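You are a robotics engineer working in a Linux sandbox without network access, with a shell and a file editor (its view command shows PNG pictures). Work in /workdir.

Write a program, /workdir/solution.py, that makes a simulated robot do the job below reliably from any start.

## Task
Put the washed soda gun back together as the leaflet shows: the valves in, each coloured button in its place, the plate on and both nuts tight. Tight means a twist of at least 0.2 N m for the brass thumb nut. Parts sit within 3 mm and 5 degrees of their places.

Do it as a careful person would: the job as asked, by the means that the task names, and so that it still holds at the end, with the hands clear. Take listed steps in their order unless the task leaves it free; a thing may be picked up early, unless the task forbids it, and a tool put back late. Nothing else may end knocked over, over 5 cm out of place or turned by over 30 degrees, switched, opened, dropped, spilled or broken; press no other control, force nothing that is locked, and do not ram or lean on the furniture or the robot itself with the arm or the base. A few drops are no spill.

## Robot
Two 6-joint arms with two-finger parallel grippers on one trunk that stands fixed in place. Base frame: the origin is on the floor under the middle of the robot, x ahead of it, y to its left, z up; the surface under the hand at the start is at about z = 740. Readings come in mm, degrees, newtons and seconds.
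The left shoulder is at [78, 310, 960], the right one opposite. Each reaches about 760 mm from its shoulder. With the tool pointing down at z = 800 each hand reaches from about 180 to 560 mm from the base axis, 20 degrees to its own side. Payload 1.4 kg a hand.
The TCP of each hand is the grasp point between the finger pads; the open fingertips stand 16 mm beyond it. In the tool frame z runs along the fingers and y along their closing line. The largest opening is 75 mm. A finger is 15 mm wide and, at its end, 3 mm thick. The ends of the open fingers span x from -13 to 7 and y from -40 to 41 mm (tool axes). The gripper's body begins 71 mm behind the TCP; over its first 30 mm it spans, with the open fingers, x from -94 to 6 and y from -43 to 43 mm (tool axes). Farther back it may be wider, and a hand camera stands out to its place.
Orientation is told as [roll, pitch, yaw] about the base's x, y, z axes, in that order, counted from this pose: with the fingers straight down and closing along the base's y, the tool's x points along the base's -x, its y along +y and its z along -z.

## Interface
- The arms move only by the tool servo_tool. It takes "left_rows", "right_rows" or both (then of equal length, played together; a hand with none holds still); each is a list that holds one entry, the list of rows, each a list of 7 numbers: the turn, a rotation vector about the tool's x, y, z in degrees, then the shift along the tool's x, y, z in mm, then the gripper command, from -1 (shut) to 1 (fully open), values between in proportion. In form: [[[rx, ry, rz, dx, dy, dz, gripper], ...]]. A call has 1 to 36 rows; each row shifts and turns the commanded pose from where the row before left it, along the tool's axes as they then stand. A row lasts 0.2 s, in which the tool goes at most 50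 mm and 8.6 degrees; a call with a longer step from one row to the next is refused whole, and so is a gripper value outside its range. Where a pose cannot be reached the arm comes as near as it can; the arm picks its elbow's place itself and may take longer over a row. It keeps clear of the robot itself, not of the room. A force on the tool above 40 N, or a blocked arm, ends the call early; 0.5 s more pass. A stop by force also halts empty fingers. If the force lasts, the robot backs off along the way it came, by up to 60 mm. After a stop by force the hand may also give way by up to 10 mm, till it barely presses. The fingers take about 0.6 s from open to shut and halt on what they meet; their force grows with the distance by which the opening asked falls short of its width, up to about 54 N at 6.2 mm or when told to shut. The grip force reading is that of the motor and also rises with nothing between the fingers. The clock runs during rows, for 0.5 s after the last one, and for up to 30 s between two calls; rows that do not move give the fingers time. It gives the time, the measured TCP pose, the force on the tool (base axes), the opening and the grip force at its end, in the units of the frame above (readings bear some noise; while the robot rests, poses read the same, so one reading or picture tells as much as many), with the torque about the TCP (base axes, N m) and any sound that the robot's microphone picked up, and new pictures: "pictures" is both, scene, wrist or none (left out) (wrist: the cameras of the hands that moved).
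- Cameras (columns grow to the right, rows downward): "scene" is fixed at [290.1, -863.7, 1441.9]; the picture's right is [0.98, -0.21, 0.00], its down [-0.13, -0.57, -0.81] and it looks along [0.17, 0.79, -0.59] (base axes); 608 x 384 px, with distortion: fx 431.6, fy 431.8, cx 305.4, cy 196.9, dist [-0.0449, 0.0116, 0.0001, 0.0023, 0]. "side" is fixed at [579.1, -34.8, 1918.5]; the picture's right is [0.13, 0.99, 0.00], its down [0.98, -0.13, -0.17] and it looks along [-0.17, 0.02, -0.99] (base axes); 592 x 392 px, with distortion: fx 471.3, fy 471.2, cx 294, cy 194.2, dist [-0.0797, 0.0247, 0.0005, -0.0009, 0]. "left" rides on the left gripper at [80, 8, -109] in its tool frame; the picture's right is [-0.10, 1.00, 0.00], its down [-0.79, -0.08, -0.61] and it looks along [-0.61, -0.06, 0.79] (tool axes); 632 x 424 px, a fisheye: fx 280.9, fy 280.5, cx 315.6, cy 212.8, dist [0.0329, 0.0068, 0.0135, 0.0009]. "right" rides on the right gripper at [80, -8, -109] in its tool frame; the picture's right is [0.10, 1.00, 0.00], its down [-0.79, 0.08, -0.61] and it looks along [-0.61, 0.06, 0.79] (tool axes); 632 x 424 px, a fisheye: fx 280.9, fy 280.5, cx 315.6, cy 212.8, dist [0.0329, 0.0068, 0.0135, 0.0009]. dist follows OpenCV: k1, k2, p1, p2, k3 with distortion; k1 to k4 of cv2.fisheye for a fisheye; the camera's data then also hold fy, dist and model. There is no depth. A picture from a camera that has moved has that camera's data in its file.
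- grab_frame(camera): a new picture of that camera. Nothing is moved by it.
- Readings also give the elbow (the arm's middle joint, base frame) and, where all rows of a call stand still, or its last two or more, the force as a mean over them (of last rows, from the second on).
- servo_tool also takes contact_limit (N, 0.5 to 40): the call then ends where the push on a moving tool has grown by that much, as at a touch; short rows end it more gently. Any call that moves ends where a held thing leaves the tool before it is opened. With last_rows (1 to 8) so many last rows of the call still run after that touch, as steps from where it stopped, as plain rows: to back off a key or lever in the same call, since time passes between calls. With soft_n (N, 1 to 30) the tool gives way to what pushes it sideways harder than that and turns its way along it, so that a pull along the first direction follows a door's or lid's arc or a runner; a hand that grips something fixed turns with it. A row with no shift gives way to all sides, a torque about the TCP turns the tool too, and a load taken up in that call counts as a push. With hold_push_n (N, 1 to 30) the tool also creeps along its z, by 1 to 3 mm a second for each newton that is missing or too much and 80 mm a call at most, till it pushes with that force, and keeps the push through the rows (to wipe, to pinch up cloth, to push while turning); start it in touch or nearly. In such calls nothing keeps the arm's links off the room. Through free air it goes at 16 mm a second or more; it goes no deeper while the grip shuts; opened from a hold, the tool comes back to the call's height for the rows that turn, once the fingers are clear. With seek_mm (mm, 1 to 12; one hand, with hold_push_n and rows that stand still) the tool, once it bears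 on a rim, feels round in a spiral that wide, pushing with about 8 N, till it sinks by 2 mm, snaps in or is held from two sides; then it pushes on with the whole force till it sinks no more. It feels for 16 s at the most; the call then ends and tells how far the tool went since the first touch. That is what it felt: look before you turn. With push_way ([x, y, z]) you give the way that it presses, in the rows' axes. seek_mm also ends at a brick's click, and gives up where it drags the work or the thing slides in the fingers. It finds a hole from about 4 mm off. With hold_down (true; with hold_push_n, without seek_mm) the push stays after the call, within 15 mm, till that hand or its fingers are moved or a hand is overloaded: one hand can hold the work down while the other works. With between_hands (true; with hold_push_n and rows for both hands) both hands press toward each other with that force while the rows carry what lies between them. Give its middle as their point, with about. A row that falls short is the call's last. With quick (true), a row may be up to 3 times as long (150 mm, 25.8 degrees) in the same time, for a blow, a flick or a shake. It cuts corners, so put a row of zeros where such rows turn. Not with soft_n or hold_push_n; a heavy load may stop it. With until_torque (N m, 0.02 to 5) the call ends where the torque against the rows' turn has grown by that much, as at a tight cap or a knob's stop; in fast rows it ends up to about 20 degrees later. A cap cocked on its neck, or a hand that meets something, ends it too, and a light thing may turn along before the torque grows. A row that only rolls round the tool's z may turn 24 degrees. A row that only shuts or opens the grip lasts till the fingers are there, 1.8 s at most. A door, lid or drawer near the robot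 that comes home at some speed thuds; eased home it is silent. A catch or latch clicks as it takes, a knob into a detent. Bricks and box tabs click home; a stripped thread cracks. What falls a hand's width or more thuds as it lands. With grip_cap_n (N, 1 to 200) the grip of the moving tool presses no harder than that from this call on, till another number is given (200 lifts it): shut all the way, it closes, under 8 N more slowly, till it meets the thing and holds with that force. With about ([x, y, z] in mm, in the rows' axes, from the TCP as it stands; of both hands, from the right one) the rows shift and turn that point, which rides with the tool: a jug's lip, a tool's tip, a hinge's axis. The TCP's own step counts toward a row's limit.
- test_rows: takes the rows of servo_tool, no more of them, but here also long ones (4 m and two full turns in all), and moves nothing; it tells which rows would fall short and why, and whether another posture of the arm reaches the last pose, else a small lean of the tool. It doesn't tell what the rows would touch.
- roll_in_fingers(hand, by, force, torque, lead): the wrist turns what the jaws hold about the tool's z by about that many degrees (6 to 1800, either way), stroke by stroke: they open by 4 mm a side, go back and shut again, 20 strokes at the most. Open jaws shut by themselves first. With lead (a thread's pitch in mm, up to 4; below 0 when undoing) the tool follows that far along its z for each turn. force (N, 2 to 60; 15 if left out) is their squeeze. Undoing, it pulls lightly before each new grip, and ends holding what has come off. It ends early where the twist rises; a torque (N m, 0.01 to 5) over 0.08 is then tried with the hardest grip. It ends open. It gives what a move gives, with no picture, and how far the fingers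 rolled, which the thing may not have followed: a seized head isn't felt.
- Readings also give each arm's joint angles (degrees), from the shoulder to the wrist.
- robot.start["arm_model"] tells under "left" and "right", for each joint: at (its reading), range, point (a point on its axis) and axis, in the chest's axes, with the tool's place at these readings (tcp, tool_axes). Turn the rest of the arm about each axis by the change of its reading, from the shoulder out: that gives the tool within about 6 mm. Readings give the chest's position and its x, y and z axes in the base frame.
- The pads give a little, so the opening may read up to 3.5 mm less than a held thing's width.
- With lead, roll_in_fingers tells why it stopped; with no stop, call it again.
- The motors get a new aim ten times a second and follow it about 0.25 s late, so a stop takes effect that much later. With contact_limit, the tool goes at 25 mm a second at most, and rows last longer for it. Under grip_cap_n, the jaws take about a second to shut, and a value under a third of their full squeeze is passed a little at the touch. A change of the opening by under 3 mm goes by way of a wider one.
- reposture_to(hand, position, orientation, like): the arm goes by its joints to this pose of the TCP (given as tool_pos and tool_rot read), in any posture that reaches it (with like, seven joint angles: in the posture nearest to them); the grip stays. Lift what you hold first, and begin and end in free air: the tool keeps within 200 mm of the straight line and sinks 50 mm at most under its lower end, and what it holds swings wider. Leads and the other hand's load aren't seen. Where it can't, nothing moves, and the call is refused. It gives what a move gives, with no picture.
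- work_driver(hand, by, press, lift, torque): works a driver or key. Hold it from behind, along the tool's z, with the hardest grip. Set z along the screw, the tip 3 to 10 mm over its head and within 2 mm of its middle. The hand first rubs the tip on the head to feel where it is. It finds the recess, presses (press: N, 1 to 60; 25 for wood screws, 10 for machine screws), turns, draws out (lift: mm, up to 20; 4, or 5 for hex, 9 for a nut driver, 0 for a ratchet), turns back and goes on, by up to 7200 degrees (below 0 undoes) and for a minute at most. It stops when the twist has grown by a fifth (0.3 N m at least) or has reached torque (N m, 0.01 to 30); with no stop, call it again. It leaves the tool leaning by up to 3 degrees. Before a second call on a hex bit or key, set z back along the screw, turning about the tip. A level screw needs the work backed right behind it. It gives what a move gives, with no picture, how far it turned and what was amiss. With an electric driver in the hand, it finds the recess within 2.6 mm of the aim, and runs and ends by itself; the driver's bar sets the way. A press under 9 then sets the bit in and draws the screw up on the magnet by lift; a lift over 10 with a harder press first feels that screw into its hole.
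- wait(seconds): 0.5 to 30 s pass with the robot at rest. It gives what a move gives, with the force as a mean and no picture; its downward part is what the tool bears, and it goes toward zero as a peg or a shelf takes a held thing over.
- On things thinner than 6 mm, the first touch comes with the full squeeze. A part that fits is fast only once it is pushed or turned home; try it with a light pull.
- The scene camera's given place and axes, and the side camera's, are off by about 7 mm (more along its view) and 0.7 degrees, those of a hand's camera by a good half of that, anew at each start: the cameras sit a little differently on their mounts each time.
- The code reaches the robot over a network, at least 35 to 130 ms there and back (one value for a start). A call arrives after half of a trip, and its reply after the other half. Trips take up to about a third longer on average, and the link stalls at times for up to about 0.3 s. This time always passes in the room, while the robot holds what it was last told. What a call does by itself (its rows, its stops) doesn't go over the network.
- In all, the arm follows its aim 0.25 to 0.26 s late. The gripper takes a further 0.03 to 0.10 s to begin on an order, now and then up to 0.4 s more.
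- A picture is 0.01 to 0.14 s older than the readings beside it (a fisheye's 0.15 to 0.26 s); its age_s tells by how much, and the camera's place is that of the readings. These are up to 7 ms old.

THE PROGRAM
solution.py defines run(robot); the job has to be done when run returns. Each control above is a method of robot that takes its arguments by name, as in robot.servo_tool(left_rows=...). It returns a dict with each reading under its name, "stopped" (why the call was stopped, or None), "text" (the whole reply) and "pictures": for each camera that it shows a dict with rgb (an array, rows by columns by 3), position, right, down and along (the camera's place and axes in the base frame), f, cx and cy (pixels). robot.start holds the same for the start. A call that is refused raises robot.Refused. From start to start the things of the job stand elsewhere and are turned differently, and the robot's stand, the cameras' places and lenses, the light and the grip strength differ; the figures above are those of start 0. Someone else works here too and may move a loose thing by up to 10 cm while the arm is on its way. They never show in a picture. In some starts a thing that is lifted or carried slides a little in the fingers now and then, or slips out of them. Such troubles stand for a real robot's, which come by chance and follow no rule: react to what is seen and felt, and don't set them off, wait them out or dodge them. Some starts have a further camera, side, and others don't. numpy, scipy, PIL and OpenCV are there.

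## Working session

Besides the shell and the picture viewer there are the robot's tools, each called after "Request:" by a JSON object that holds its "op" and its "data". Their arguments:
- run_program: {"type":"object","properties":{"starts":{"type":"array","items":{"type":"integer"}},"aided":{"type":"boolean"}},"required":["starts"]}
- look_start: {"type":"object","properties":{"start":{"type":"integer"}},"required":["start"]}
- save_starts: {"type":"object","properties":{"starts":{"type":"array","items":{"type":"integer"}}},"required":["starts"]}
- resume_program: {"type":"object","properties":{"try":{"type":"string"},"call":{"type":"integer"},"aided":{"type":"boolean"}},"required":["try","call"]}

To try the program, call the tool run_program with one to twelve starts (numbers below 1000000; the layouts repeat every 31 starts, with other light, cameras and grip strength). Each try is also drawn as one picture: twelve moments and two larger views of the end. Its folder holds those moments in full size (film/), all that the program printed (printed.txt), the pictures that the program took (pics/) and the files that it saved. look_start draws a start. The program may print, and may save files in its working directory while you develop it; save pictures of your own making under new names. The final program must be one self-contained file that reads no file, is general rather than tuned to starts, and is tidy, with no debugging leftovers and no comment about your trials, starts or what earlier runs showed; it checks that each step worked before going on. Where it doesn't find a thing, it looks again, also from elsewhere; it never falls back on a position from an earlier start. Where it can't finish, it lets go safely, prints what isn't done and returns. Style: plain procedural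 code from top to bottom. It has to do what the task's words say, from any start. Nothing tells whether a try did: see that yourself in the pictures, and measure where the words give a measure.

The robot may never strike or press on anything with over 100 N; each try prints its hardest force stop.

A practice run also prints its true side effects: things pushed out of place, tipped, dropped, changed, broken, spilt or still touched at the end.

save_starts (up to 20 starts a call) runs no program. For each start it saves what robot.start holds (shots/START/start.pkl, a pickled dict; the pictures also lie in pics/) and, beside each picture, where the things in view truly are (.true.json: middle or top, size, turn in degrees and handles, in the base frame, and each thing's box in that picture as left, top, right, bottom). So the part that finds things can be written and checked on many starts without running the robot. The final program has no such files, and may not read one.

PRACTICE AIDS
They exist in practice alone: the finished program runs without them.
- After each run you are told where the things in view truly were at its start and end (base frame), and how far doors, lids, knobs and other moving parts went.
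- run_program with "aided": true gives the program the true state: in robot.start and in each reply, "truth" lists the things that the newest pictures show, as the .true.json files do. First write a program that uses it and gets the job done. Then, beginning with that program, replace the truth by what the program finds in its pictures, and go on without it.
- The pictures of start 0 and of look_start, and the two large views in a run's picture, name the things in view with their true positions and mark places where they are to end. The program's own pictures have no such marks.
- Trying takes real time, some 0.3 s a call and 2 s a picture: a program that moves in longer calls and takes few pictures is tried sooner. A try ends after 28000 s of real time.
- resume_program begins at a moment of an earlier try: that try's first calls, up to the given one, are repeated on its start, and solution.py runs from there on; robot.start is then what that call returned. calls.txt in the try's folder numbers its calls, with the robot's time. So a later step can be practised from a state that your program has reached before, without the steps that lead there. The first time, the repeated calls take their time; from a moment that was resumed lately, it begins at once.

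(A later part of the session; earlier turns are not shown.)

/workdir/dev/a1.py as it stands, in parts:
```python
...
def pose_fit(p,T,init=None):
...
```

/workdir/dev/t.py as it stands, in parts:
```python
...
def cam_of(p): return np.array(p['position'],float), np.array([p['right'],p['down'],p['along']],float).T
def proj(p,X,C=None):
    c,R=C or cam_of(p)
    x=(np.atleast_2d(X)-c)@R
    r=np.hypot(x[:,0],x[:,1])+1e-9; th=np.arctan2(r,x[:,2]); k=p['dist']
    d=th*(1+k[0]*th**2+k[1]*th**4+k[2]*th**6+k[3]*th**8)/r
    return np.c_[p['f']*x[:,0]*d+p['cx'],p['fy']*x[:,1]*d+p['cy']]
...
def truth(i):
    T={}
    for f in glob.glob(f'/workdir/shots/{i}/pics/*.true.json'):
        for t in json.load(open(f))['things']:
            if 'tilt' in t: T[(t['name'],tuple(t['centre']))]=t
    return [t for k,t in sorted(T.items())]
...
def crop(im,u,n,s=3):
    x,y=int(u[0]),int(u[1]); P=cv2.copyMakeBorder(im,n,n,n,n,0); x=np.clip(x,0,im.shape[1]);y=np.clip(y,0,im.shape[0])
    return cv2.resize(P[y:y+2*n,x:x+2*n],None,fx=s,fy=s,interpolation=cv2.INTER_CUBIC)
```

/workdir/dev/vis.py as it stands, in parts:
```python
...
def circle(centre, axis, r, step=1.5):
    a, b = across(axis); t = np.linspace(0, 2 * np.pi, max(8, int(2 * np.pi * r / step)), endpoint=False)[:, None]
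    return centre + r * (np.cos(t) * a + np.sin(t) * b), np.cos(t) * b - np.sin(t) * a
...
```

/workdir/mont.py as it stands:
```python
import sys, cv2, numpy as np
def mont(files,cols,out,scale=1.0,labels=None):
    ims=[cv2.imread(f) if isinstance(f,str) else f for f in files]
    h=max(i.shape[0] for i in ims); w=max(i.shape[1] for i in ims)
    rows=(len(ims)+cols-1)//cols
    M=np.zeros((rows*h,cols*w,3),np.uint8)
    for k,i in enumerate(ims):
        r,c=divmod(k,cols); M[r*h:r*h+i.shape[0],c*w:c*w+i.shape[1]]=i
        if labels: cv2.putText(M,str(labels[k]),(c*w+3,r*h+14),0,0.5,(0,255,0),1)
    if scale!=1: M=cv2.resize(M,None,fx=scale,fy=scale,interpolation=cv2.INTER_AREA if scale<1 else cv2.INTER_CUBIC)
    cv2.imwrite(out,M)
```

```bash
cd /workdir
cat > dev/arm.py <<'EOF'
import numpy as np, cv2, time, pickle, builtins
from scipy.spatial.transform import Rotation as Rot
def print(*a):
    with open('log.txt','a') as f: builtins.print(*a,file=f)
np.set_printoptions(precision=1,suppress=True,linewidth=170)
UP = np.array([0.0, 0.0, 1.0])
DOWN = np.diag([-1.0, 1.0, -1.0])
BASE = {'left': np.array([60.0, 300.0, 960.0]), 'right': np.array([60.0, -300.0, 960.0])}
PLAY = np.array([0.2, 0.6, 0.45, 0.35, 0.4, 0.3])
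def turn(v): return cv2.Rodrigues(np.radians(np.asarray(v, float)))[0]
def turn_of(R): return Rot.from_matrix(R).as_rotvec(degrees=True)
def rx(a): return turn([a, 0, 0])
def ry(a): return turn([0, a, 0])
def rz(a): return turn([0, 0, a])
def attitude(yaw, lean): return rz(yaw) @ ry(-lean) @ DOWN
def from_rpy(r): return rz(r[2]) @ ry(r[1]) @ rx(r[0]) @ DOWN
def fk(hand, q):
    R = rz(q[0]) @ ry(q[1] + q[2] + q[3] - 180) @ rx(q[4]) @ DOWN @ rz(q[5])
    a = np.radians([q[1], q[1] + q[2] - 13.77, q[1] + q[2] + q[3]]); l = np.array([264, 252.3, 73.9])
    return BASE[hand] + rz(q[0]) @ [20 + l @ np.sin(a), 0, l @ np.cos(a)] + R @ [44.4, 0, 166.2], R
def ik(hand, p, R):
    w = np.asarray(p, float) - R @ [44.4, 0, 166.2] - BASE[hand]
    az = np.degrees(np.arctan2(w[1], w[0]))
    L = rz(-az) @ R
    z = L[:, 2]
    side = np.degrees(np.arcsin(np.clip(z[1], -1, 1)))
    pitch = np.arctan2(z[0], -z[2])
    M = (ry(-np.degrees(pitch)) @ rx(side) @ DOWN).T @ L
    roll = np.degrees(np.arctan2(M[1, 0], M[0, 0]))
    r = np.hypot(w[0], w[1]) - 20 - 73.9 * np.sin(pitch)
    h = w[2] + 73.9 * np.cos(pitch)
    d = np.hypot(r, h)
    e = np.arccos(np.clip((d * d - 264.0 ** 2 - 252.3 ** 2) / (2 * 264.0 * 252.3), -1, 1))
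    q2 = np.degrees(np.arctan2(r, h) - np.arctan2(252.3 * np.sin(e), 264 + 252.3 * np.cos(e)))
    q4 = np.degrees(e) + 13.77
    return np.array([az, q2, q4, 180 - np.degrees(pitch) - q2 - q4, side, roll]), 516.3 - d
def margin(hand, p, R):
    q, slack = ik(hand, p, R)
    return min(slack, 88 - abs(q[3]), 88 - abs(q[4]), 118 - abs(q[5]), 175 - q[2], 118 - q[1], q[1] + 88)
class S: pass
def read(r):
    S.last = r
    for h in BASE:
        S.q[h] = ik(h, r[h + '_tool_pos'], from_rpy(r[h + '_tool_rot']))[0]
def init(robot):
    S.robot = robot; S.q = {}; read(robot.start); S.n = 0
    S.cmd = dict(S.q); S.off = {h: np.zeros(6) for h in BASE}
    S.width = {h: robot.start[h + '_width'] for h in BASE}
def pose(h): return fk(h, S.q[h] + S.off[h])
def rows_through(h, poses, width):
    rows = []
    for (p0, R0), (p1, R1) in zip(poses, poses[1:]):
        rows.append([*turn_of(R0.T @ R1).tolist(), *(R0.T @ (p1 - p0)).tolist(), width / 37.5 - 1])
    return rows
def line(a, b, step, swing=8):
    v = turn_of(a[1].T @ b[1]); n = int(max(np.linalg.norm(b[0] - a[0]) / step, np.linalg.norm(v) / swing)) + 1
    return [(a[0] + (b[0] - a[0]) * k / n, a[1] @ turn(v * k / n)) for k in range(n + 1)]
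def go(h, p, R, width=None, step=40, still=0, pic=False, free=True, **kw):
    if width is not None: S.width[h] = width
    q0 = S.q[h]; q = ik(h, p, R)[0] - S.off[h]
    cmd = np.where(np.abs(q - q0) > 0.06, q + PLAY * np.sign(q - q0), S.cmd[h])
    rows = rows_through(h, line(fk(h, S.cmd[h]), fk(h, cmd), step), S.width[h]) + [[0] * 6 + [S.width[h] / 37.5 - 1]] * still
    for i in range(0, len(rows), 36):
        r = S.robot.servo_tool(**{h + '_rows': [rows[i:i + 36]]}, pictures='wrist' if pic and i + 36 >= len(rows) else 'none', **kw)
        if r['stopped']: break
    read(r); q1 = S.q[h]
    if free: cmd = np.where(np.abs(q1 - q0) > 0.15, q1 + PLAY * np.sign(q1 - q0), np.clip(cmd, q1 - PLAY, q1 + PLAY))
    S.cmd[h] = cmd
    say(h, r, 'aim', np.round(p, 1), 'err', pose(h)[0] - p, turn_of(pose(h)[1] @ R.T))
    if pic: keep(r)
    return r
def say(h, r, *a):
    print(h[0], 'clk', r['clock'], *a, 'F', r[h + '_contact_force'], 'M', r[h + '_moment'], 'w', r[h + '_width'], r[h + '_grasp_force'], r['stopped'] or '')
    for k in r:
        if not any(k.startswith(x) for x in ('left_','right_','chest','stopped','text','clock','truth','pictures')) and 'joints allow' not in k: print('   NOTE',k,r[k])
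def keep(r):
    S.n += 1
    pickle.dump(r, open('r%03d.pkl' % S.n, 'wb'))
EOF
cd dev; python - <<'EOF'
from arm import *
import builtins
rng=np.random.default_rng(0)
for i in range(3):
    p=np.array([400,100,800.])+rng.normal(size=3)*30; R=attitude(*rng.normal(size=2)*25)@rx(10)
    q=ik('left',p,R)[0]; P,Q=fk('left',q); builtins.print(P-p,turn_of(Q@R.T))
import kin
builtins.print(np.abs(kin.from_rpy([10,20,30])-from_rpy([10,20,30])).max())
EOF
sed -n 1,5p /dev/null; python - <<'EOF'
import pickle
r=pickle.load(open('/workdir/runs/007_start0/r010.pkl','rb'))
for t in r['truth'][:4]: print(t)
print(r['text'][:900])
EOF
```

```text
[-0.  0.  0.] [0. 0. 0.]
[-10.6   3.8  -1. ] [0. 0. 0.]
[-0.  0.  0.] [ 0.  0. -0.]
2.220446049250313e-16
{'name': 'soda gun body', 'centre': [488.0, 63.0, 805.0], 'size': [254.0, 90.0, 110.0], 'yaw': -90.0, 'tilt': 0, 'foot_top_z': [750.0, 860.0]}
{'name': 'gun valve', 'centre': [257.0, 177.0, 753.0], 'size': [12.0, 12.0, 27.0], 'yaw': 56.0, 'tilt': 0, 'foot_top_z': [740.0, 767.0]}
{'name': 'blue gun button', 'centre': [401.0, 66.0, 758.0], 'size': [21.0, 21.0, 17.0], 'yaw': 94.0, 'tilt': 0, 'foot_top_z': [750.0, 767.0]}
{'name': 'gun valve', 'centre': [578.0, 234.0, 753.0], 'size': [12.0, 12.0, 27.0], 'yaw': -150.0, 'tilt': 0, 'foot_top_z': [740.0, 767.0]}
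clock: 33.5
left_tool_pos: [353.8, 216.7, 817.7]
left_tool_rot: [0.4, -18.8, -26.7]
left_contact_force: [-0.2, -0.2, 1.3]
left_mean force: [-0.46, -0.23, 1.18]
left_moment: [0.03, 0.02, 0.04]
left_width: 45.4
left_grasp_force: 0.0
left_joint angles: [15.6, 11.9, 0.0, 131.0, 18.7, 86.9, -10.5]
left_elbow: [133.9, 282.4, 1216.8]
right_tool_pos: [292.4, -328.8, 977.6]
right_tool_rot: [0.1, -5.4, -0.3]
right_contact_force: [0.9, -0.3, 0.2]
right_mean force: [0.75, -0.08, 0.25]
right_moment: [-0.02, 0.0, -0.01]
right_width: 0.0
right_grasp_force: 40.6
right_joint angles: [-6.4, -3.6, 0.0, 107.9, 70.3, 89.4, -6.0]
right_elbow: [63.2, -300.0, 1225.3]
left joints allow a turn about the tool's z of: [110.0, -130.0]
chest position: [-0.4, -0.1, 959.9]
chest axes: [[1.0, 0.0, 0.0], [0.0, 1.0, 0.0], [0.0, 0.0, 1.0]]
```

```bash
cd /workdir; cat > dev/aid.py <<'EOF'
# aided helpers for physics tests
import sys, os; sys.path.insert(0,'/workdir/dev'); sys.path.insert(0,'/workdir')
import a1, t as tt
from scipy.optimize import least_squares
np.set_printoptions(precision=1,suppress=True,linewidth=170)
def calibrate(robot,T,hands=('left',)):
    obs=[]
    for h in hands:
        s=1 if h=='left' else -1
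        for p,y,l in (([290,330,960],0,5),([440,300,950],-30,12),([430,100,950],-20,12),([300,100,950],-60,5),([330,200,900],20,25),([330,100,860],-30,0)):
            r=go(h,np.array(p)*[1,s,1],attitude(y*s,l),width=45,pic=True,still=1); pic=r['pictures'][h]
            x,C,q,v,P=a1.pose_fit(pic,T); p0,R0=fk(h,S.q[h]); c,Rc=tt.cam_of(pic)
            if q>0.35: obs.append((h,S.q[h],R0.T@(c-p0),R0.T@Rc,v['c'],v['R'],np.linalg.cholesky(np.linalg.inv(C+np.diag([.5,.5,.5,.1,.1,.1])**2)).T))
    def res(x):
        e=[x/np.r_[[7,2,1],np.tile([.5,1,1,2,1.3,2.1,3,3,3,.35,.35,.35],2)]]
        for h,q,m,M,c,Rc,W in obs:
            y=x[3:15] if h=='left' else x[15:]; p,R=fk(h,q+y[:6])
            e.append(W@np.r_[p+R@(m+y[6:9])+x[:3]-c,turn_of(R@turn(y[9:])@M@Rc.T)])
        return np.concatenate(e)
    o=least_squares(res,np.zeros(27),loss='soft_l1'); x=o.x; print('calib',len(obs),x,o.cost)
    S.shift=x[:3]; S.off={'left':x[3:9],'right':x[15:21]}
    pickle.dump((S.shift,S.off),open('/workdir/dev/cal%d.pkl'%int(T[0]['centre'][0]),'wb'))
def recal(T): S.shift,S.off=pickle.load(open('/workdir/dev/cal%d.pkl'%int(T[0]['centre'][0]),'rb'))
def near(name,p,r=None):
    T=[t for t in (r or S.last)['truth'] if name in t['name']]
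    t=min(T,key=lambda t:np.linalg.norm(np.array(t['centre'])-S.shift-p))
    return np.array(t['centre'])-S.shift,t
def call(h,rows,pic=True,**kw):
    r=S.robot.servo_tool(**{h+'_rows':[rows]},pictures='wrist' if pic else 'none',**kw); read(r); say(h,r,'call',kw.keys(),pose(h)[0])
    if pic: keep(r)
    return r
def port(T,x,y):
    g=[t for t in T if 'body' in t['name']][0]
    return np.r_[g['centre'][:2],837]+rz(g['yaw'])@[x-26,y,0]-S.shift
def pick(h,c,R,w,cap=None):
    go(h,np.r_[c[:2],900],R,width=w); go(h,c+[0,0,30],R); go(h,c,R,step=15,pic=True)
    S.width[h]=0; call(h,[[0]*6+[-1]]*(2 if cap else 1),**({'grip_cap_n':cap} if cap else {}))
    go(h,np.r_[c[:2],900],R,pic=True)
def bring(h,name,goal,R,n=2):
    """bring the middle of the held thing to goal"""
    for k in range(n):
        m,t=near(name,pose(h)[0]); p,Q=pose(h); held=Q.T@(m-p); print('   held',held,t['tilt'],t['yaw'],'off',m-goal)
        go(h,goal-R@held+[0,0,8*(n-1-k)],R,pic=True,step=25)
    m,t=near(name,pose(h)[0]); print('   off',m-goal,t['tilt'],t['yaw'])
def down(h): return (pose(h)[1].T@-UP).tolist()
EOF
cat > dev/e5.py <<'EOF'
def run(robot):
    init(robot); T=tt.truth(0); h='left'
    calibrate(robot,T)
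    for k,(c,xy,off) in enumerate((([363,10,763],(-28,14),[0,0,0]),([257,177,753],(0,14),[2.5,0,0]))):
        c=np.array(c)-S.shift; R=attitude(-35,20)
        pick(h,c+[0,0,11],R,35)
        P=port(T,*xy); R=attitude(-25,20)
        go(h,P+[0,0,60],R,pic=True)
        bring(h,'valve',P+[0,0,13.5+4]+off,R)
        r=call(h,[[0]*6+[-1]]*3,hold_push_n=15,seek_mm=4,push_way=down(h)); print(r['text'][-600:])
        m,t=near('valve',P); print('   in',m-P,t)
        S.width[h]=30; call(h,[[0]*6+[-.2]])
        go(h,P+[0,0,60],R,pic=True,free=False)
        m,t=near('valve',P); print('   in',m-P,t)
        go(h,P+[-30,0,80],R)
    c=np.array([401,66,758])-S.shift; R=attitude(-50,20)
    pick(h,c+[0,0,9],R,40)
    P=port(T,-28,14); R=attitude(-25,20)
    go(h,P+[0,0,60],R,pic=True)
    m,t=near('valve',P); top=t['foot_top_z'][1]
    bring(h,'blue gun',np.r_[P[:2],top+8.5+4],R)
    r=call(h,[[0]*6+[-1]]*3,hold_push_n=15,seek_mm=4,push_way=down(h)); print(r['text'][-600:])
    m,t=near('blue gun',P); print('   in',m-P,t)
    S.width[h]=30; call(h,[[0]*6+[-.2]])
    go(h,P+[0,0,60],R,pic=True,free=False)
    m,t=near('blue gun',P); print('   in',m-P,t)
EOF
cat dev/arm.py dev/aid.py dev/e5.py > solution.py
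```

```text
(no output)
```

Request:
{"op": "run_program", "data": {"starts": [0], "aided": true}}

```text
start 0: the program ran to its end; ended at 100 s after 41 calls; force stops 0; side effects: none; picture: runs/009_start0/film.png
truly, at the start (base frame, mm): soda gun body middle [488.0, 63.0, 805.0], turned -90.0 degrees; gun valve middle [257.0, 177.0, 753.0], turned 56.0 degrees; blue gun button middle [401.0, 66.0, 758.0], turned 94.0 degrees; gun valve middle [578.0, 234.0, 753.0], turned -150.0 degrees; brown gun button middle [314.0, -205.0, 758.0], turned 45.0 degrees; gun valve middle [555.0, 91.0, 763.0], turned -11.0 degrees; yellow gun button middle [557.0, -229.0, 758.0], turned 128.0 degrees; gun valve middle [573.0, 410.0, 745.0], turned -5.0 degrees; green gun button middle [300.0, -24.0, 758.0], turned 55.0 degrees; gun valve middle [363.0, 10.0, 763.0], turned 171.0 degrees; red gun button middle [284.0, -67.0, 758.0], turned 156.0 degrees; gun valve middle [559.0, 185.0, 763.0], turned 4.0 degrees; orange gun button middle [492.0, -308.0, 748.0], turned 2.0 degrees; button plate middle [353.0, 216.0, 761.0], turned -90.0 degrees; brass thumb nut middle [444.0, 219.0, 761.0], turned -23.0 degrees; brass thumb nut middle [373.0, -156.0, 761.0], turned -133.0 degrees
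truly, at the end (base frame, mm): soda gun body middle [488.0, 63.0, 805.0], turned -90.0 degrees; gun valve middle [257.0, 177.0, 753.0], turned 56.0 degrees; blue gun button middle [510.0, 107.0, 846.0], turned 120.0 degrees; gun valve middle [578.0, 234.0, 753.0], turned -150.0 degrees; brown gun button middle [314.0, -205.0, 758.0], turned 45.0 degrees; gun valve middle [555.0, 91.0, 763.0], turned -11.0 degrees; yellow gun button middle [557.0, -229.0, 758.0], turned 128.0 degrees; gun valve middle [573.0, 410.0, 745.0], turned -5.0 degrees; green gun button middle [300.0, -24.0, 758.0], turned 55.0 degrees; gun valve middle [501.0, 118.0, 836.0], turned 165.0 degrees; red gun button middle [284.0, -67.0, 758.0], turned 156.0 degrees; gun valve middle [559.0, 185.0, 763.0], turned 4.0 degrees; orange gun button middle [492.0, -308.0, 748.0], turned 2.0 degrees; button plate middle [353.0, 215.0, 761.0], turned -90.0 degrees; brass thumb nut middle [444.0, 219.0, 761.0], turned -23.0 degrees; brass thumb nut middle [373.0, -156.0, 761.0], turned -133.0 degrees
```

```bash
cd /workdir; cat runs/009_start0/log.txt | grep -v "^right_\|^left_\|^chest" | cut -c1-260
```

```text
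l clk 1.6 aim [290 330 960] err [ 0.9 -2.5 -0.8] [-0.3  0.  -0.2] F [2.4, 0.5, 1.6] M [0.04, 0.03, 0.02] w 44.9 0.1 
l clk 4.5 aim [440 300 950] err [2.6 2.5 1.6] [ 0.1 -0.5  0.3] F [-2.0, 0.1, -1.1] M [0.01, -0.01, 0.02] w 44.9 0.1 
l clk 7.4 aim [430 100 950] err [-3.4  0.6  0.5] [ 0.2  0.7 -0.3] F [-2.0, 0.5, -0.4] M [-0.01, -0.01, -0.04] w 44.9 0.1 
l clk 10.4 aim [300 100 950] err [ 0.6 -2.3 -3.1] [-0.4 -0.3  0.4] F [0.4, 0.2, -1.0] M [0.02, -0.03, 0.04] w 44.9 0.1 
l clk 14.5 aim [330 200 900] err [-1.6  1.9  1.8] [ 0.4  0.2 -0.1] F [0.5, -1.5, 0.2] M [-0.04, 0.06, -0.04] w 44.9 0.1 
l clk 18.0 aim [330 100 860] err [ 0.6 -0.5 -0.6] [-0.1  0.3  0.1] F [-1.6, 1.4, 0.2] M [0.02, 0.0, 0.03] w 44.9 0.1 
calib 6 [-0.8 -0.2 -0.1 -0.   0.6  0.1 -0.6 -0.1 -0.5 -0.7  5.4 -6.  -0.5 -0.1 -0.1  0.   0.   0.   0.   0.   0.   0.   0.   0.   0.   0.   0. ] 19.085340291083046
l clk 21.6 aim [363.8  10.2 900. ] err [ 0.2  0.5 -0.5] [ 0.1 -0.1  0.1] F [-0.2, 1.5, -1.4] M [0.01, 0.02, -0.04] w 35.0 0.1 
l clk 22.8 aim [363.8  10.2 804.1] err [-2.  -1.7 -1. ] [-0.4  0.  -0.2] F [-0.4, 1.7, 0.2] M [-0.02, 0.0, -0.02] w 35.0 0.0 
l clk 24.0 aim [363.8  10.2 774.1] err [1.2 0.8 1.8] [ 0.2 -0.2  0. ] F [-0.5, 0.0, 0.1] M [-0.01, 0.04, -0.02] w 35.0 0.0 
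l clk 25.0 call dict_keys([]) [364.4  11.7 774.6] F [-1.1, -0.1, 1.0] M [-0.01, 0.0, 0.03] w 11.6 54.0 
l clk 26.4 aim [363.8  10.2 900. ] err [-1.8  0.2 -1. ] [0.1 0.3 0.1] F [-0.8, 1.3, -1.3] M [-0.01, -0.04, -0.03] w 11.1 54.2 
l clk 28.0 aim [502.8 117.2 897.1] err [ 4.  -0.1  2.5] [-0.3 -0.5 -0.2] F [-2.0, -0.2, 0.2] M [0.02, 0.01, 0.03] w 11.1 54.0 
   held [2.6 2.3 7. ] 8 179.0 off [ 5.   2.  37.5]
l clk 29.0 aim [501.9 115.1 870.1] err [-0.6 -0.5  0.2] [ 0.2 -0.1  0.2] F [1.1, 0.1, 0.5] M [0.01, 0.04, -0.04] w 10.7 54.1 
   held [2.9 3.8 7.7] 5 179.0 off [0.  1.  7.5]
l clk 29.8 aim [501.3 113.6 862.8] err [-2.  -0.7 -0.4] [-0.1  0.3 -0.3] F [0.3, -0.2, 1.1] M [0.03, 0.01, 0.02] w 10.7 54.4 
   off [-2.  -1.  -0.5] 4 178.0
l clk 47.2 call dict_keys(['hold_push_n', 'seek_mm', 'push_way']) [499.2 113.3 857.6] F [-0.3, 1.6, 11.7] M [-0.06, 0.02, 0.01] w 10.1 54.4 
   NOTE the left tool went since the first touch [0.5, 0.8, -0.6]
, 88.9, -3.5]
left joints allow a turn about the tool's z of: [120.0, -120.0]
the left tool went since the first touch: [0.5, 0.8, -0.6]
   in [ 0. -2. 14.] {'name': 'gun valve', 'centre': [502.0, 115.0, 851.0], 'size': [12.0, 12.0, 27.0], 'yaw': 176.0, 'tilt': 8, 'foot_top_z': [837.0, 866.0]}
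l clk 48.2 call dict_keys([]) [494.9 116.2 849.8] F [-0.8, 0.6, 9.7] M [-0.16, 0.03, 0.02] w 30.4 0.0 
l clk 49.0 aim [502.8 117.2 897.1] err [-30.2  11.2 -43. ] [0.2 0.6 0.3] F [-2.5, -0.2, -1.7] M [0.0, -0.05, -0.05] w 30.2 0.0 
   in [-9. 10.  6.] {'name': 'gun valve', 'centre': [493.0, 127.0, 843.0], 'size': [12.0, 12.0, 27.0], 'yaw': -149.0, 'tilt': 82, 'foot_top_z': [834.0, 852.0]}
l clk 49.9 aim [472.8 117.2 917.1] err [-25.5   7.8 -32.2] [-0.3 -0.8  0.2] F [2.4, -0.1, 0.7] M [0.01, -0.03, 0.01] w 30.2 0.0 
l clk 51.5 aim [257.8 177.2 900. ] err [-0.5  3.   2. ] [-0.2 -0.4 -0.2] F [2.0, 0.2, 0.3] M [-0.02, -0.01, 0.01] w 35.2 0.0 
l clk 52.7 aim [257.8 177.2 794.1] err [-4.4  0.4 -2.8] [0.4 0.2 0.2] F [0.4, 0.7, 2.8] M [0.04, 0.07, -0.02] w 35.2 0.1 
l clk 53.5 aim [257.8 177.2 764.1] err [-5.2  0.8 24.7] [0.5 0.5 0.2] F [0.4, 0.6, 1.5] M [0.02, 0.03, -0.01] w 35.2 0.0 
   NOTE left hand out of reach, approached as far as the arm can row 1 (row 1: the arm would meet the robot's body; short by 12.0 mm and 0.0 degrees)
l clk 54.5 call dict_keys([]) [252.7 178.4 788.7] F [0.0, -0.5, 0.6] M [0.02, -0.04, 0.01] w 0.0 38.4 
l clk 55.7 aim [257.8 177.2 900. ] err [-0.5 -0.3  2.2] [-0.2 -0.5  0.3] F [-0.2, -1.0, -0.9] M [0.0, -0.04, 0.02] w 0.0 38.0 
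l clk 57.7 aim [502.8  89.2 897.1] err [2.  0.2 0.3] [ 0.6  0.3 -0.1] F [-5.7, 2.1, -0.8] M [-0.01, -0.04, -0.05] w 0.0 38.3 
   held [42.6 29.1 42.7] 82 -149.0 off [-11.5  38.  -11.5]
l clk 58.8 aim [516.1  52.  917.3] err [ 1.4 -1.   0.2] [-0.1 -0.3  0.2] F [0.3, 0.6, 0.7] M [-0.03, 0.01, -0.02] w 0.0 38.2 
   held [75.9 59.1 51.3] 82 -149.0 off [-11.5  38.  -11.5]
l clk 59.8 aim [529.1  12.8 928.8] err [-14.    7.3  -5.1] [-0.1 -0.1  0.2] F [-2.7, 2.5, -0.2] M [-0.01, -0.05, -0.04] w 0.0 38.3 
   off [-11.5  38.  -11.5] 82 -149.0
l clk 82.0 call dict_keys(['hold_push_n', 'seek_mm', 'push_way']) [513.   22.3 850.7] F [-2.9, 2.1, 2.4] M [0.0, 0.01, -0.02] w 0.0 38.1 
   NOTE the left tool went since the first touch [0.5, -0.3, 0.0]
.1, 92.4, 6.0]
left joints allow a turn about the tool's z of: [120.0, -110.0]
the left tool went since the first touch: [0.5, -0.3, 0.0]
   in [-9. 38.  6.] {'name': 'gun valve', 'centre': [493.0, 127.0, 843.0], 'size': [12.0, 12.0, 27.0], 'yaw': -149.0, 'tilt': 82, 'foot_top_z': [834.0, 852.0]}
l clk 83.4 call dict_keys([]) [514.7  26.1 851.6] F [0.9, 0.3, 0.6] M [0.05, -0.01, -0.02] w 29.8 0.0 
l clk 84.4 aim [502.8  89.2 897.1] err [ 16.9 -41.8 -48.6] [-8.8 -5.4 -2.5] F [2.8, -6.9, 7.0] M [-0.07, 0.13, 0.08] w 30.6 2.9 
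   in [-9. 38.  6.] {'name': 'gun valve', 'centre': [493.0, 127.0, 843.0], 'size': [12.0, 12.0, 27.0], 'yaw': -149.0, 'tilt': 82, 'foot_top_z': [834.0, 852.0]}
l clk 85.2 aim [472.8  89.2 917.1] err [ 22.9 -13.9 -65.9] [-3.4 -5.  -0.3] F [5.3, -3.2, 2.2] M [-0.18, -0.11, 0.01] w 30.0 0.2 
l clk 86.7 aim [401.8  66.2 900. ] err [-16.   12.5  -7.2] [ 3.2  5.1 -0.2] F [1.4, -0.6, -0.6] M [0.0, -0.03, 0.05] w 39.9 0.0 
l clk 87.8 aim [401.8  66.2 797.1] err [ 2.1 -2.   4.5] [-0.1 -0.5  0.4] F [-1.1, 1.2, 1.0] M [0.01, 0.06, -0.01] w 39.9 0.2 
l clk 89.0 aim [401.8  66.2 767.1] err [ 1.4 -0.9 12.1] [-0.4 -0.4  0.2] F [-5.0, 2.8, 10.6] M [-0.24, -0.97, 0.15] w 39.6 0.0 
l clk 90.0 call dict_keys([]) [403.4  64.6 773.5] F [-0.1, -0.5, 5.7] M [0.02, 0.12, 0.0] w 15.5 54.2 
l clk 91.4 aim [401.8  66.2 900. ] err [ -2.1  -0.5 -14.8] [ 0.5  0.7 -0.4] F [0.7, 0.2, -1.4] M [-0.05, -0.03, -0.02] w 15.5 54.1 
l clk 92.8 aim [502.8 117.2 897.1] err [1.2 2.  2.9] [-0.2 -0.6 -0.1] F [-0.1, -0.6, 0.5] M [-0.01, -0.02, -0.04] w 15.5 54.2 
   held [ 8.3  1.7 12.8] 0 120.0 off [-1.   5.  20.6]
l clk 93.6 aim [505.2 114.1 887.4] err [ 1.3  0.6 -2. ] [0.1 0.2 0.6] F [-3.3, 2.1, -0.5] M [0.01, 0.03, 0.0] w 15.5 54.5 
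   held [ 8.9  2.9 12.1] 1 121.0 off [1.  2.  6.6]
l clk 94.4 aim [505.4 112.7 878.9] err [ 0.2 -1.6 -0.8] [-0.3  0.1 -0.1] F [0.7, -0.5, 0.2] M [-0.01, -0.01, -0.01] w 15.5 53.9 
   off [ 1.  -2.  -1.4] 0 120.0
l clk 98.6 call dict_keys(['hold_push_n', 'seek_mm', 'push_way']) [511.6 104.5 861.7] F [-0.5, -0.1, -0.3] M [0.0, 0.04, -0.01] w 15.5 53.6 stopped in row 3 (left hand): it sank and bears again, or is held from two sides; the commanded pose is now the measured
   NOTE the left tool went since the first touch [4.3, -5.3, -7.0]
.1]
left joints allow a turn about the tool's z of: [120.0, -120.0]
the left tool went since the first touch: [4.3, -5.3, -7.0]
stopped in row 3 (left hand): it sank and bears again, or is held from two sides; the commanded pose is now the measured one
   in [  7. -10.  10.] {'name': 'blue gun button', 'centre': [509.0, 107.0, 847.0], 'size': [21.0, 21.0, 17.0], 'yaw': 120.0, 'tilt': 2, 'foot_top_z': [838.0, 856.0]}
l clk 99.6 call dict_keys([]) [511.8 104.2 861.8] F [-0.2, -0.3, 0.2] M [0.04, 0.02, -0.03] w 30.4 0.1 
l clk 100.4 aim [502.8 117.2 897.1] err [  6.4  -3.1 -15.4] [-1.2 -2.   0.2] F [1.8, -1.8, -0.7] M [-0.01, 0.01, 0.02] w 30.4 0.2 
   in [  8. -10.   9.] {'name': 'blue gun button', 'centre': [510.0, 107.0, 846.0], 'size': [21.0, 21.0, 17.0], 'yaw': 120.0, 'tilt': 0, 'foot_top_z': [838.0, 855.0]}
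```

```bash
cd /workdir/dev; cat > show.py <<'EOF'
from t import *
import sys
run=sys.argv[1]; ids=[int(a) for a in sys.argv[2].split(',')]; n=int(sys.argv[3]) if len(sys.argv)>3 else 60; sc=float(sys.argv[4]) if len(sys.argv)>4 else 3
ims=[];lab=[]
for i in ids:
    r=pickle.load(open(f'../runs/{run}/r{i:03d}.pkl','rb'))
    for h,p in r['pictures'].items():
        if h not in BASE: continue
        u=proj(p,np.array(r[h+'_tool_pos'])+from_rpy(r[h+'_tool_rot'])[:,2]*8)[0]
        ims.append(crop(p['rgb'][...,::-1],u,n,sc) if n else p['rgb'][...,::-1].copy()); lab.append(f"{i} {r['clock']}")
mont(ims,min(len(ims),int(1500//ims[0].shape[1])),'../v/a.png',1,lab)
EOF
python show.py 009_start0 7,8,9,10,11,12,13,14 60 3
```

```text
(no output)
```

View /workdir/v/a.png

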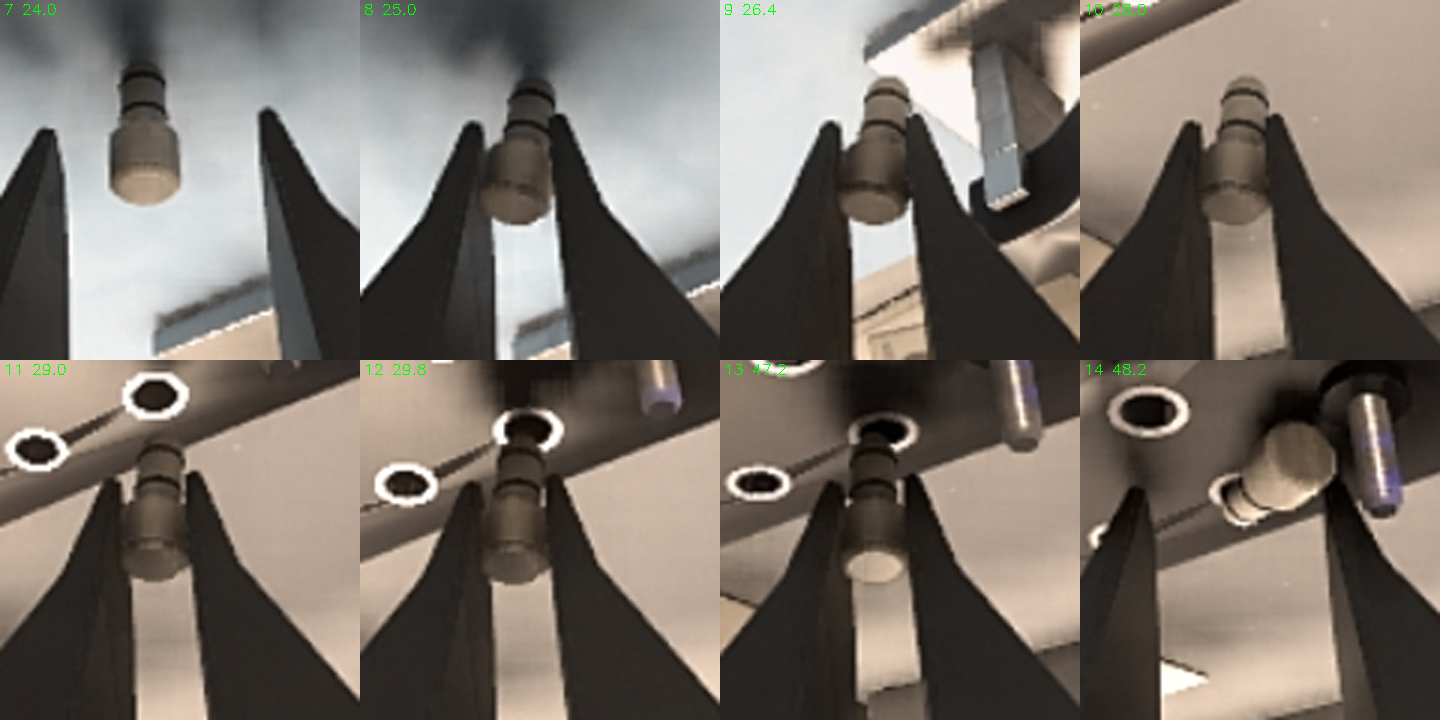

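```bash
cd /workdir
cat > dev/e6.py <<'EOF'
def run(robot):
    init(robot); log=[]
    for h,s in (('left',1),('right',-1)): go(h,[400,130*s,930],attitude(-25*s,20),width=20)
    def step(d,still=0):
        rows={}
        for h in BASE:
            c=S.cmd[h]+d; rows[h+'_rows']=[rows_through(h,[fk(h,S.cmd[h]),fk(h,c)],20)+[[0]*6+[20/37.5-1]]*still]; S.cmd[h]=c
        r=robot.servo_tool(**rows); read(r); log.append((dict(S.cmd),dict(S.q),{k:v for k,v in r.items() if k not in('truth','pictures')}))
    sg=np.array([1,1,-1,1,1,1.])
    for a,n in ((.12,18),(-.12,22),(.12,22),(-.3,10),(.3,10)):
        for k in range(n): step(a*sg)
    for a in (-1,0,0,0,.5,.5,0,0,.5,-.7,0,-.7,0,1.2,0,0,-1.2,0,0,1.2,-1.2,1.2,-1.2,.8,-.8,.8,-.8): step(a*sg)
    pickle.dump(log,open('moves.pkl','wb'))
EOF
cat dev/arm.py dev/e6.py > solution.py
```

```text
(no output)
```

Request:
{"op": "run_program", "data": {"starts": [3], "aided": true}}

```text
start 3: the program ran to its end; ended at 86 s after 111 calls; force stops 0; side effects: none; picture: runs/010_start3/film.png
truly, at the start (base frame, mm): soda gun body middle [585.0, 53.0, 805.0], turned -90.0 degrees; gun valve middle [658.0, 397.0, 753.0], turned 82.0 degrees; blue gun button middle [596.0, -327.0, 748.0], turned 78.0 degrees; gun valve middle [405.0, 112.0, 763.0], turned 16.0 degrees; brown gun button middle [411.0, -54.0, 758.0], turned 137.0 degrees; gun valve middle [694.0, 98.0, 753.0], turned -158.0 degrees; yellow gun button middle [371.0, 37.0, 758.0], turned -174.0 degrees; gun valve middle [481.0, 47.0, 763.0], turned 97.0 degrees; green gun button middle [434.0, -165.0, 758.0], turned -39.0 degrees; gun valve middle [515.0, 138.0, 763.0], turned -122.0 degrees; red gun button middle [335.0,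 -162.0, 748.0], turned -75.0 degrees; gun valve middle [534.0, 212.0, 763.0], turned 91.0 degrees; orange gun button middle [619.0, -302.0, 749.0], turned -4.0 degrees; button plate middle [450.0, 205.0, 761.0], turned -90.0 degrees; brass thumb nut middle [542.0, -335.0, 751.0], turned -83.0 degrees; brass thumb nut middle [481.0, -161.0, 761.0], turned -69.0 degrees
truly, at the end (base frame, mm): soda gun body middle [585.0, 53.0, 805.0], turned -90.0 degrees; gun valve middle [658.0, 397.0, 753.0], turned 82.0 degrees; blue gun button middle [596.0, -327.0, 748.0], turned 78.0 degrees; gun valve middle [405.0, 112.0, 763.0], turned 16.0 degrees; brown gun button middle [411.0, -54.0, 758.0], turned 137.0 degrees; gun valve middle [694.0, 98.0, 753.0], turned -158.0 degrees; yellow gun button middle [371.0, 37.0, 758.0], turned -174.0 degrees; gun valve middle [481.0, 47.0, 763.0], turned 97.0 degrees; green gun button middle [434.0, -165.0, 758.0], turned -39.0 degrees; gun valve middle [515.0, 138.0, 763.0], turned -122.0 degrees; red gun button middle [335.0, -162.0, 748.0], turned -75.0 degrees; gun valve middle [534.0, 212.0, 763.0], turned 91.0 degrees; orange gun button middle [619.0, -302.0, 749.0], turned -4.0 degrees; button plate middle [450.0, 205.0, 761.0], turned -90.0 degrees; brass thumb nut middle [542.0, -335.0, 751.0], turned -83.0 degrees; brass thumb nut middle [481.0, -161.0, 761.0], turned -69.0 degrees
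```

```bash
cd /workdir/dev; cat > a5.py <<'EOF'
from t import *
L=pickle.load(open('../runs/010_start3/moves.pkl','rb'))
ims=[]
for h in BASE:
    C=np.array([l[0][h] for l in L]); Q=np.array([l[1][h] for l in L]); J=np.array([l[2][h+'_joint angles'] for l in L])[:,[0,1,3,4,5,6]]
    for j in range(6):
        im=np.full((420,500,3),255,np.uint8); c=C[:,j]-C[:,j].mean(); q=Q[:,j]-C[:,j].mean()
        P=np.c_[250+c*120,210-q*120].astype(int)
        cv2.line(im,(40,420),(460,0),(200,200,200))
        for k in range(1,len(P)):
            col=(0,0,255) if k<62 else (0,150,0) if k<82 else (255,0,0)
            cv2.line(im,tuple(P[k-1]),tuple(P[k]),col,1); cv2.circle(im,tuple(P[k]),2,col,-1)
        ims.append(im)
        if h=='left': print(j,np.std(Q[:,j]*np.sign(np.corrcoef(Q[:,j],J[:,j])[0,1])-J[:,j]))
mont(ims[:9],3,'../v/a.png')
EOF
python a5.py
```

```text
0 0.038959252704466624
1 0.04449100505369635
2 0.05930766219802552
3 0.0596227041390873
4 0.04290800516654566
5 0.043650689560218524
```

View /workdir/v/a.png

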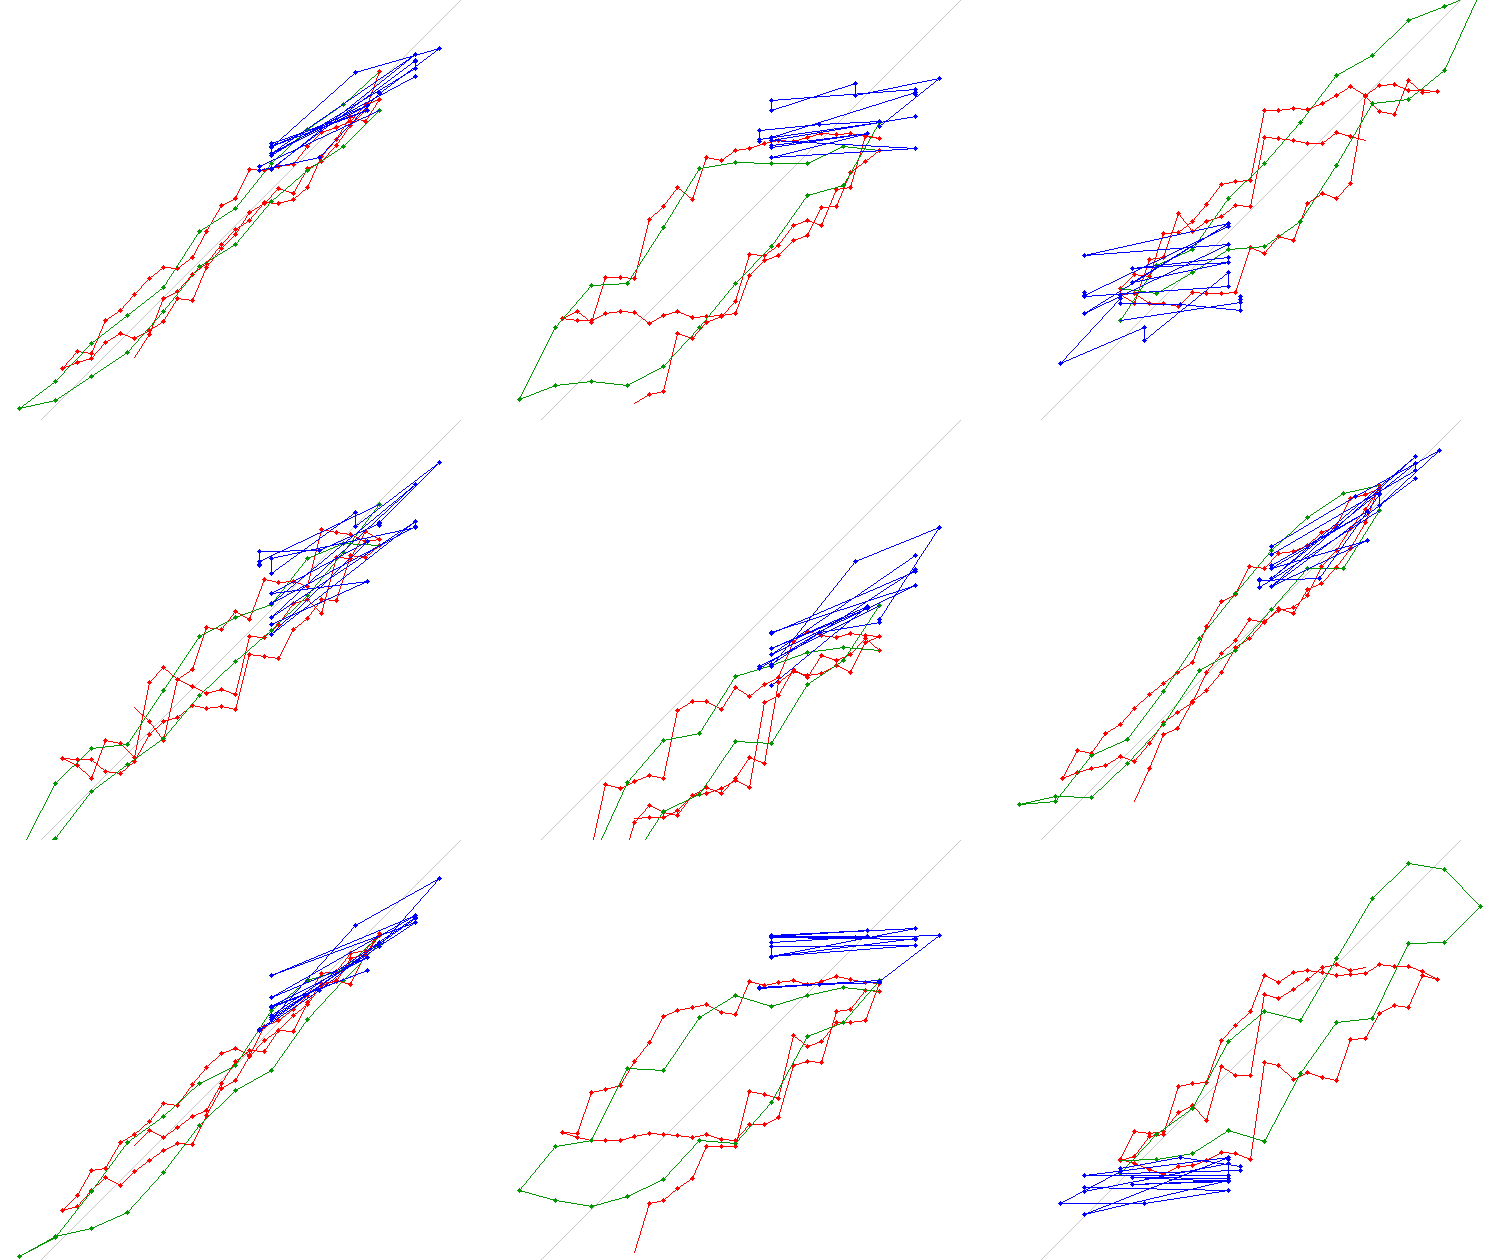

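```bash
cd /workdir
cat > dev/e7.py <<'EOF'
def run(robot):
    init(robot); log=[]; rng=np.random.default_rng(0)
    def play(paths,tag):
        rows={}
        for h in BASE:
            rows[h+'_rows']=[rows_through(h,[fk(h,c) for c in [S.cmd[h]]+paths[h]],20)]; S.cmd[h]=paths[h][-1]
        r=robot.servo_tool(**rows); read(r); log.append((tag,{h:fk(h,S.cmd[h])[0] for h in BASE},{h:pose(h)[0] for h in BASE},dict(S.cmd),dict(S.q)))
    for yaw,lean in ((25,20),(-20,10)):
      P={h:(np.array([400,60*s+40*s,915.]),attitude(-yaw*s,lean)) for h,s in (('left',1),('right',-1))}
      for h in BASE: go(h,*P[h],width=20)
      for tag,(up,n,side) in enumerate(((20,2,1.5),(20,6,1.5),(12,3,0),(30,4,1.5),(20,1,1.5))):
        for k in range(9):
            d=rng.normal(size=3)*[1.5,1.5,0]; paths={}
            for h in BASE:
                p,R=P[h]; q=lambda z: ik(h,p+d+[0,0,z],R)[0]
                paths[h]=[q(up)+side*np.array([1,0,0,0,1,1])]*2+[q(up)]*2+[q(up*(1-(i+1)/n)) for i in range(n)]
            play(paths,(yaw,tag))
    pickle.dump(log,open('moves.pkl','wb'))
EOF
cat dev/arm.py dev/e7.py > solution.py
```

```text
(no output)
```

Request:
{"op": "run_program", "data": {"starts": [3], "aided": true}}

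```text
start 3: the program ran to its end; ended at 187 s after 94 calls; force stops 0; side effects: none; picture: runs/011_start3/film.png
truly, at the start (base frame, mm): soda gun body middle [585.0, 53.0, 805.0], turned -90.0 degrees; gun valve middle [658.0, 397.0, 753.0], turned 82.0 degrees; blue gun button middle [596.0, -327.0, 748.0], turned 78.0 degrees; gun valve middle [405.0, 112.0, 763.0], turned 16.0 degrees; brown gun button middle [411.0, -54.0, 758.0], turned 137.0 degrees; gun valve middle [694.0, 98.0, 753.0], turned -158.0 degrees; yellow gun button middle [371.0, 37.0, 758.0], turned -174.0 degrees; gun valve middle [481.0, 47.0, 763.0], turned 97.0 degrees; green gun button middle [434.0, -165.0, 758.0], turned -39.0 degrees; gun valve middle [515.0, 138.0, 763.0], turned -122.0 degrees; red gun button middle [335.0, -162.0, 748.0], turned -75.0 degrees; gun valve middle [534.0, 212.0, 763.0], turned 91.0 degrees; orange gun button middle [619.0, -302.0, 749.0], turned -4.0 degrees; button plate middle [450.0, 205.0, 761.0], turned -90.0 degrees; brass thumb nut middle [542.0, -335.0, 751.0], turned -83.0 degrees; brass thumb nut middle [481.0, -161.0, 761.0], turned -69.0 degrees
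truly, at the end (base frame, mm): soda gun body middle [585.0, 53.0, 805.0], turned -90.0 degrees; gun valve middle [658.0, 397.0, 753.0], turned 82.0 degrees; blue gun button middle [596.0, -327.0, 748.0], turned 78.0 degrees; gun valve middle [405.0, 112.0, 763.0], turned 16.0 degrees; brown gun button middle [411.0, -54.0, 758.0], turned 137.0 degrees; gun valve middle [694.0, 98.0, 753.0], turned -158.0 degrees; yellow gun button middle [371.0, 37.0, 758.0], turned -174.0 degrees; gun valve middle [481.0, 47.0, 763.0], turned 97.0 degrees; green gun button middle [434.0, -165.0, 758.0], turned -39.0 degrees; gun valve middle [515.0, 138.0, 763.0], turned -122.0 degrees; red gun button middle [335.0, -162.0, 748.0], turned -75.0 degrees; gun valve middle [534.0, 212.0, 763.0], turned 91.0 degrees; orange gun button middle [619.0, -302.0, 749.0], turned -4.0 degrees; button plate middle [450.0, 205.0, 761.0], turned -90.0 degrees; brass thumb nut middle [542.0, -335.0, 751.0], turned -83.0 degrees; brass thumb nut middle [481.0, -161.0, 761.0], turned -69.0 degrees
```

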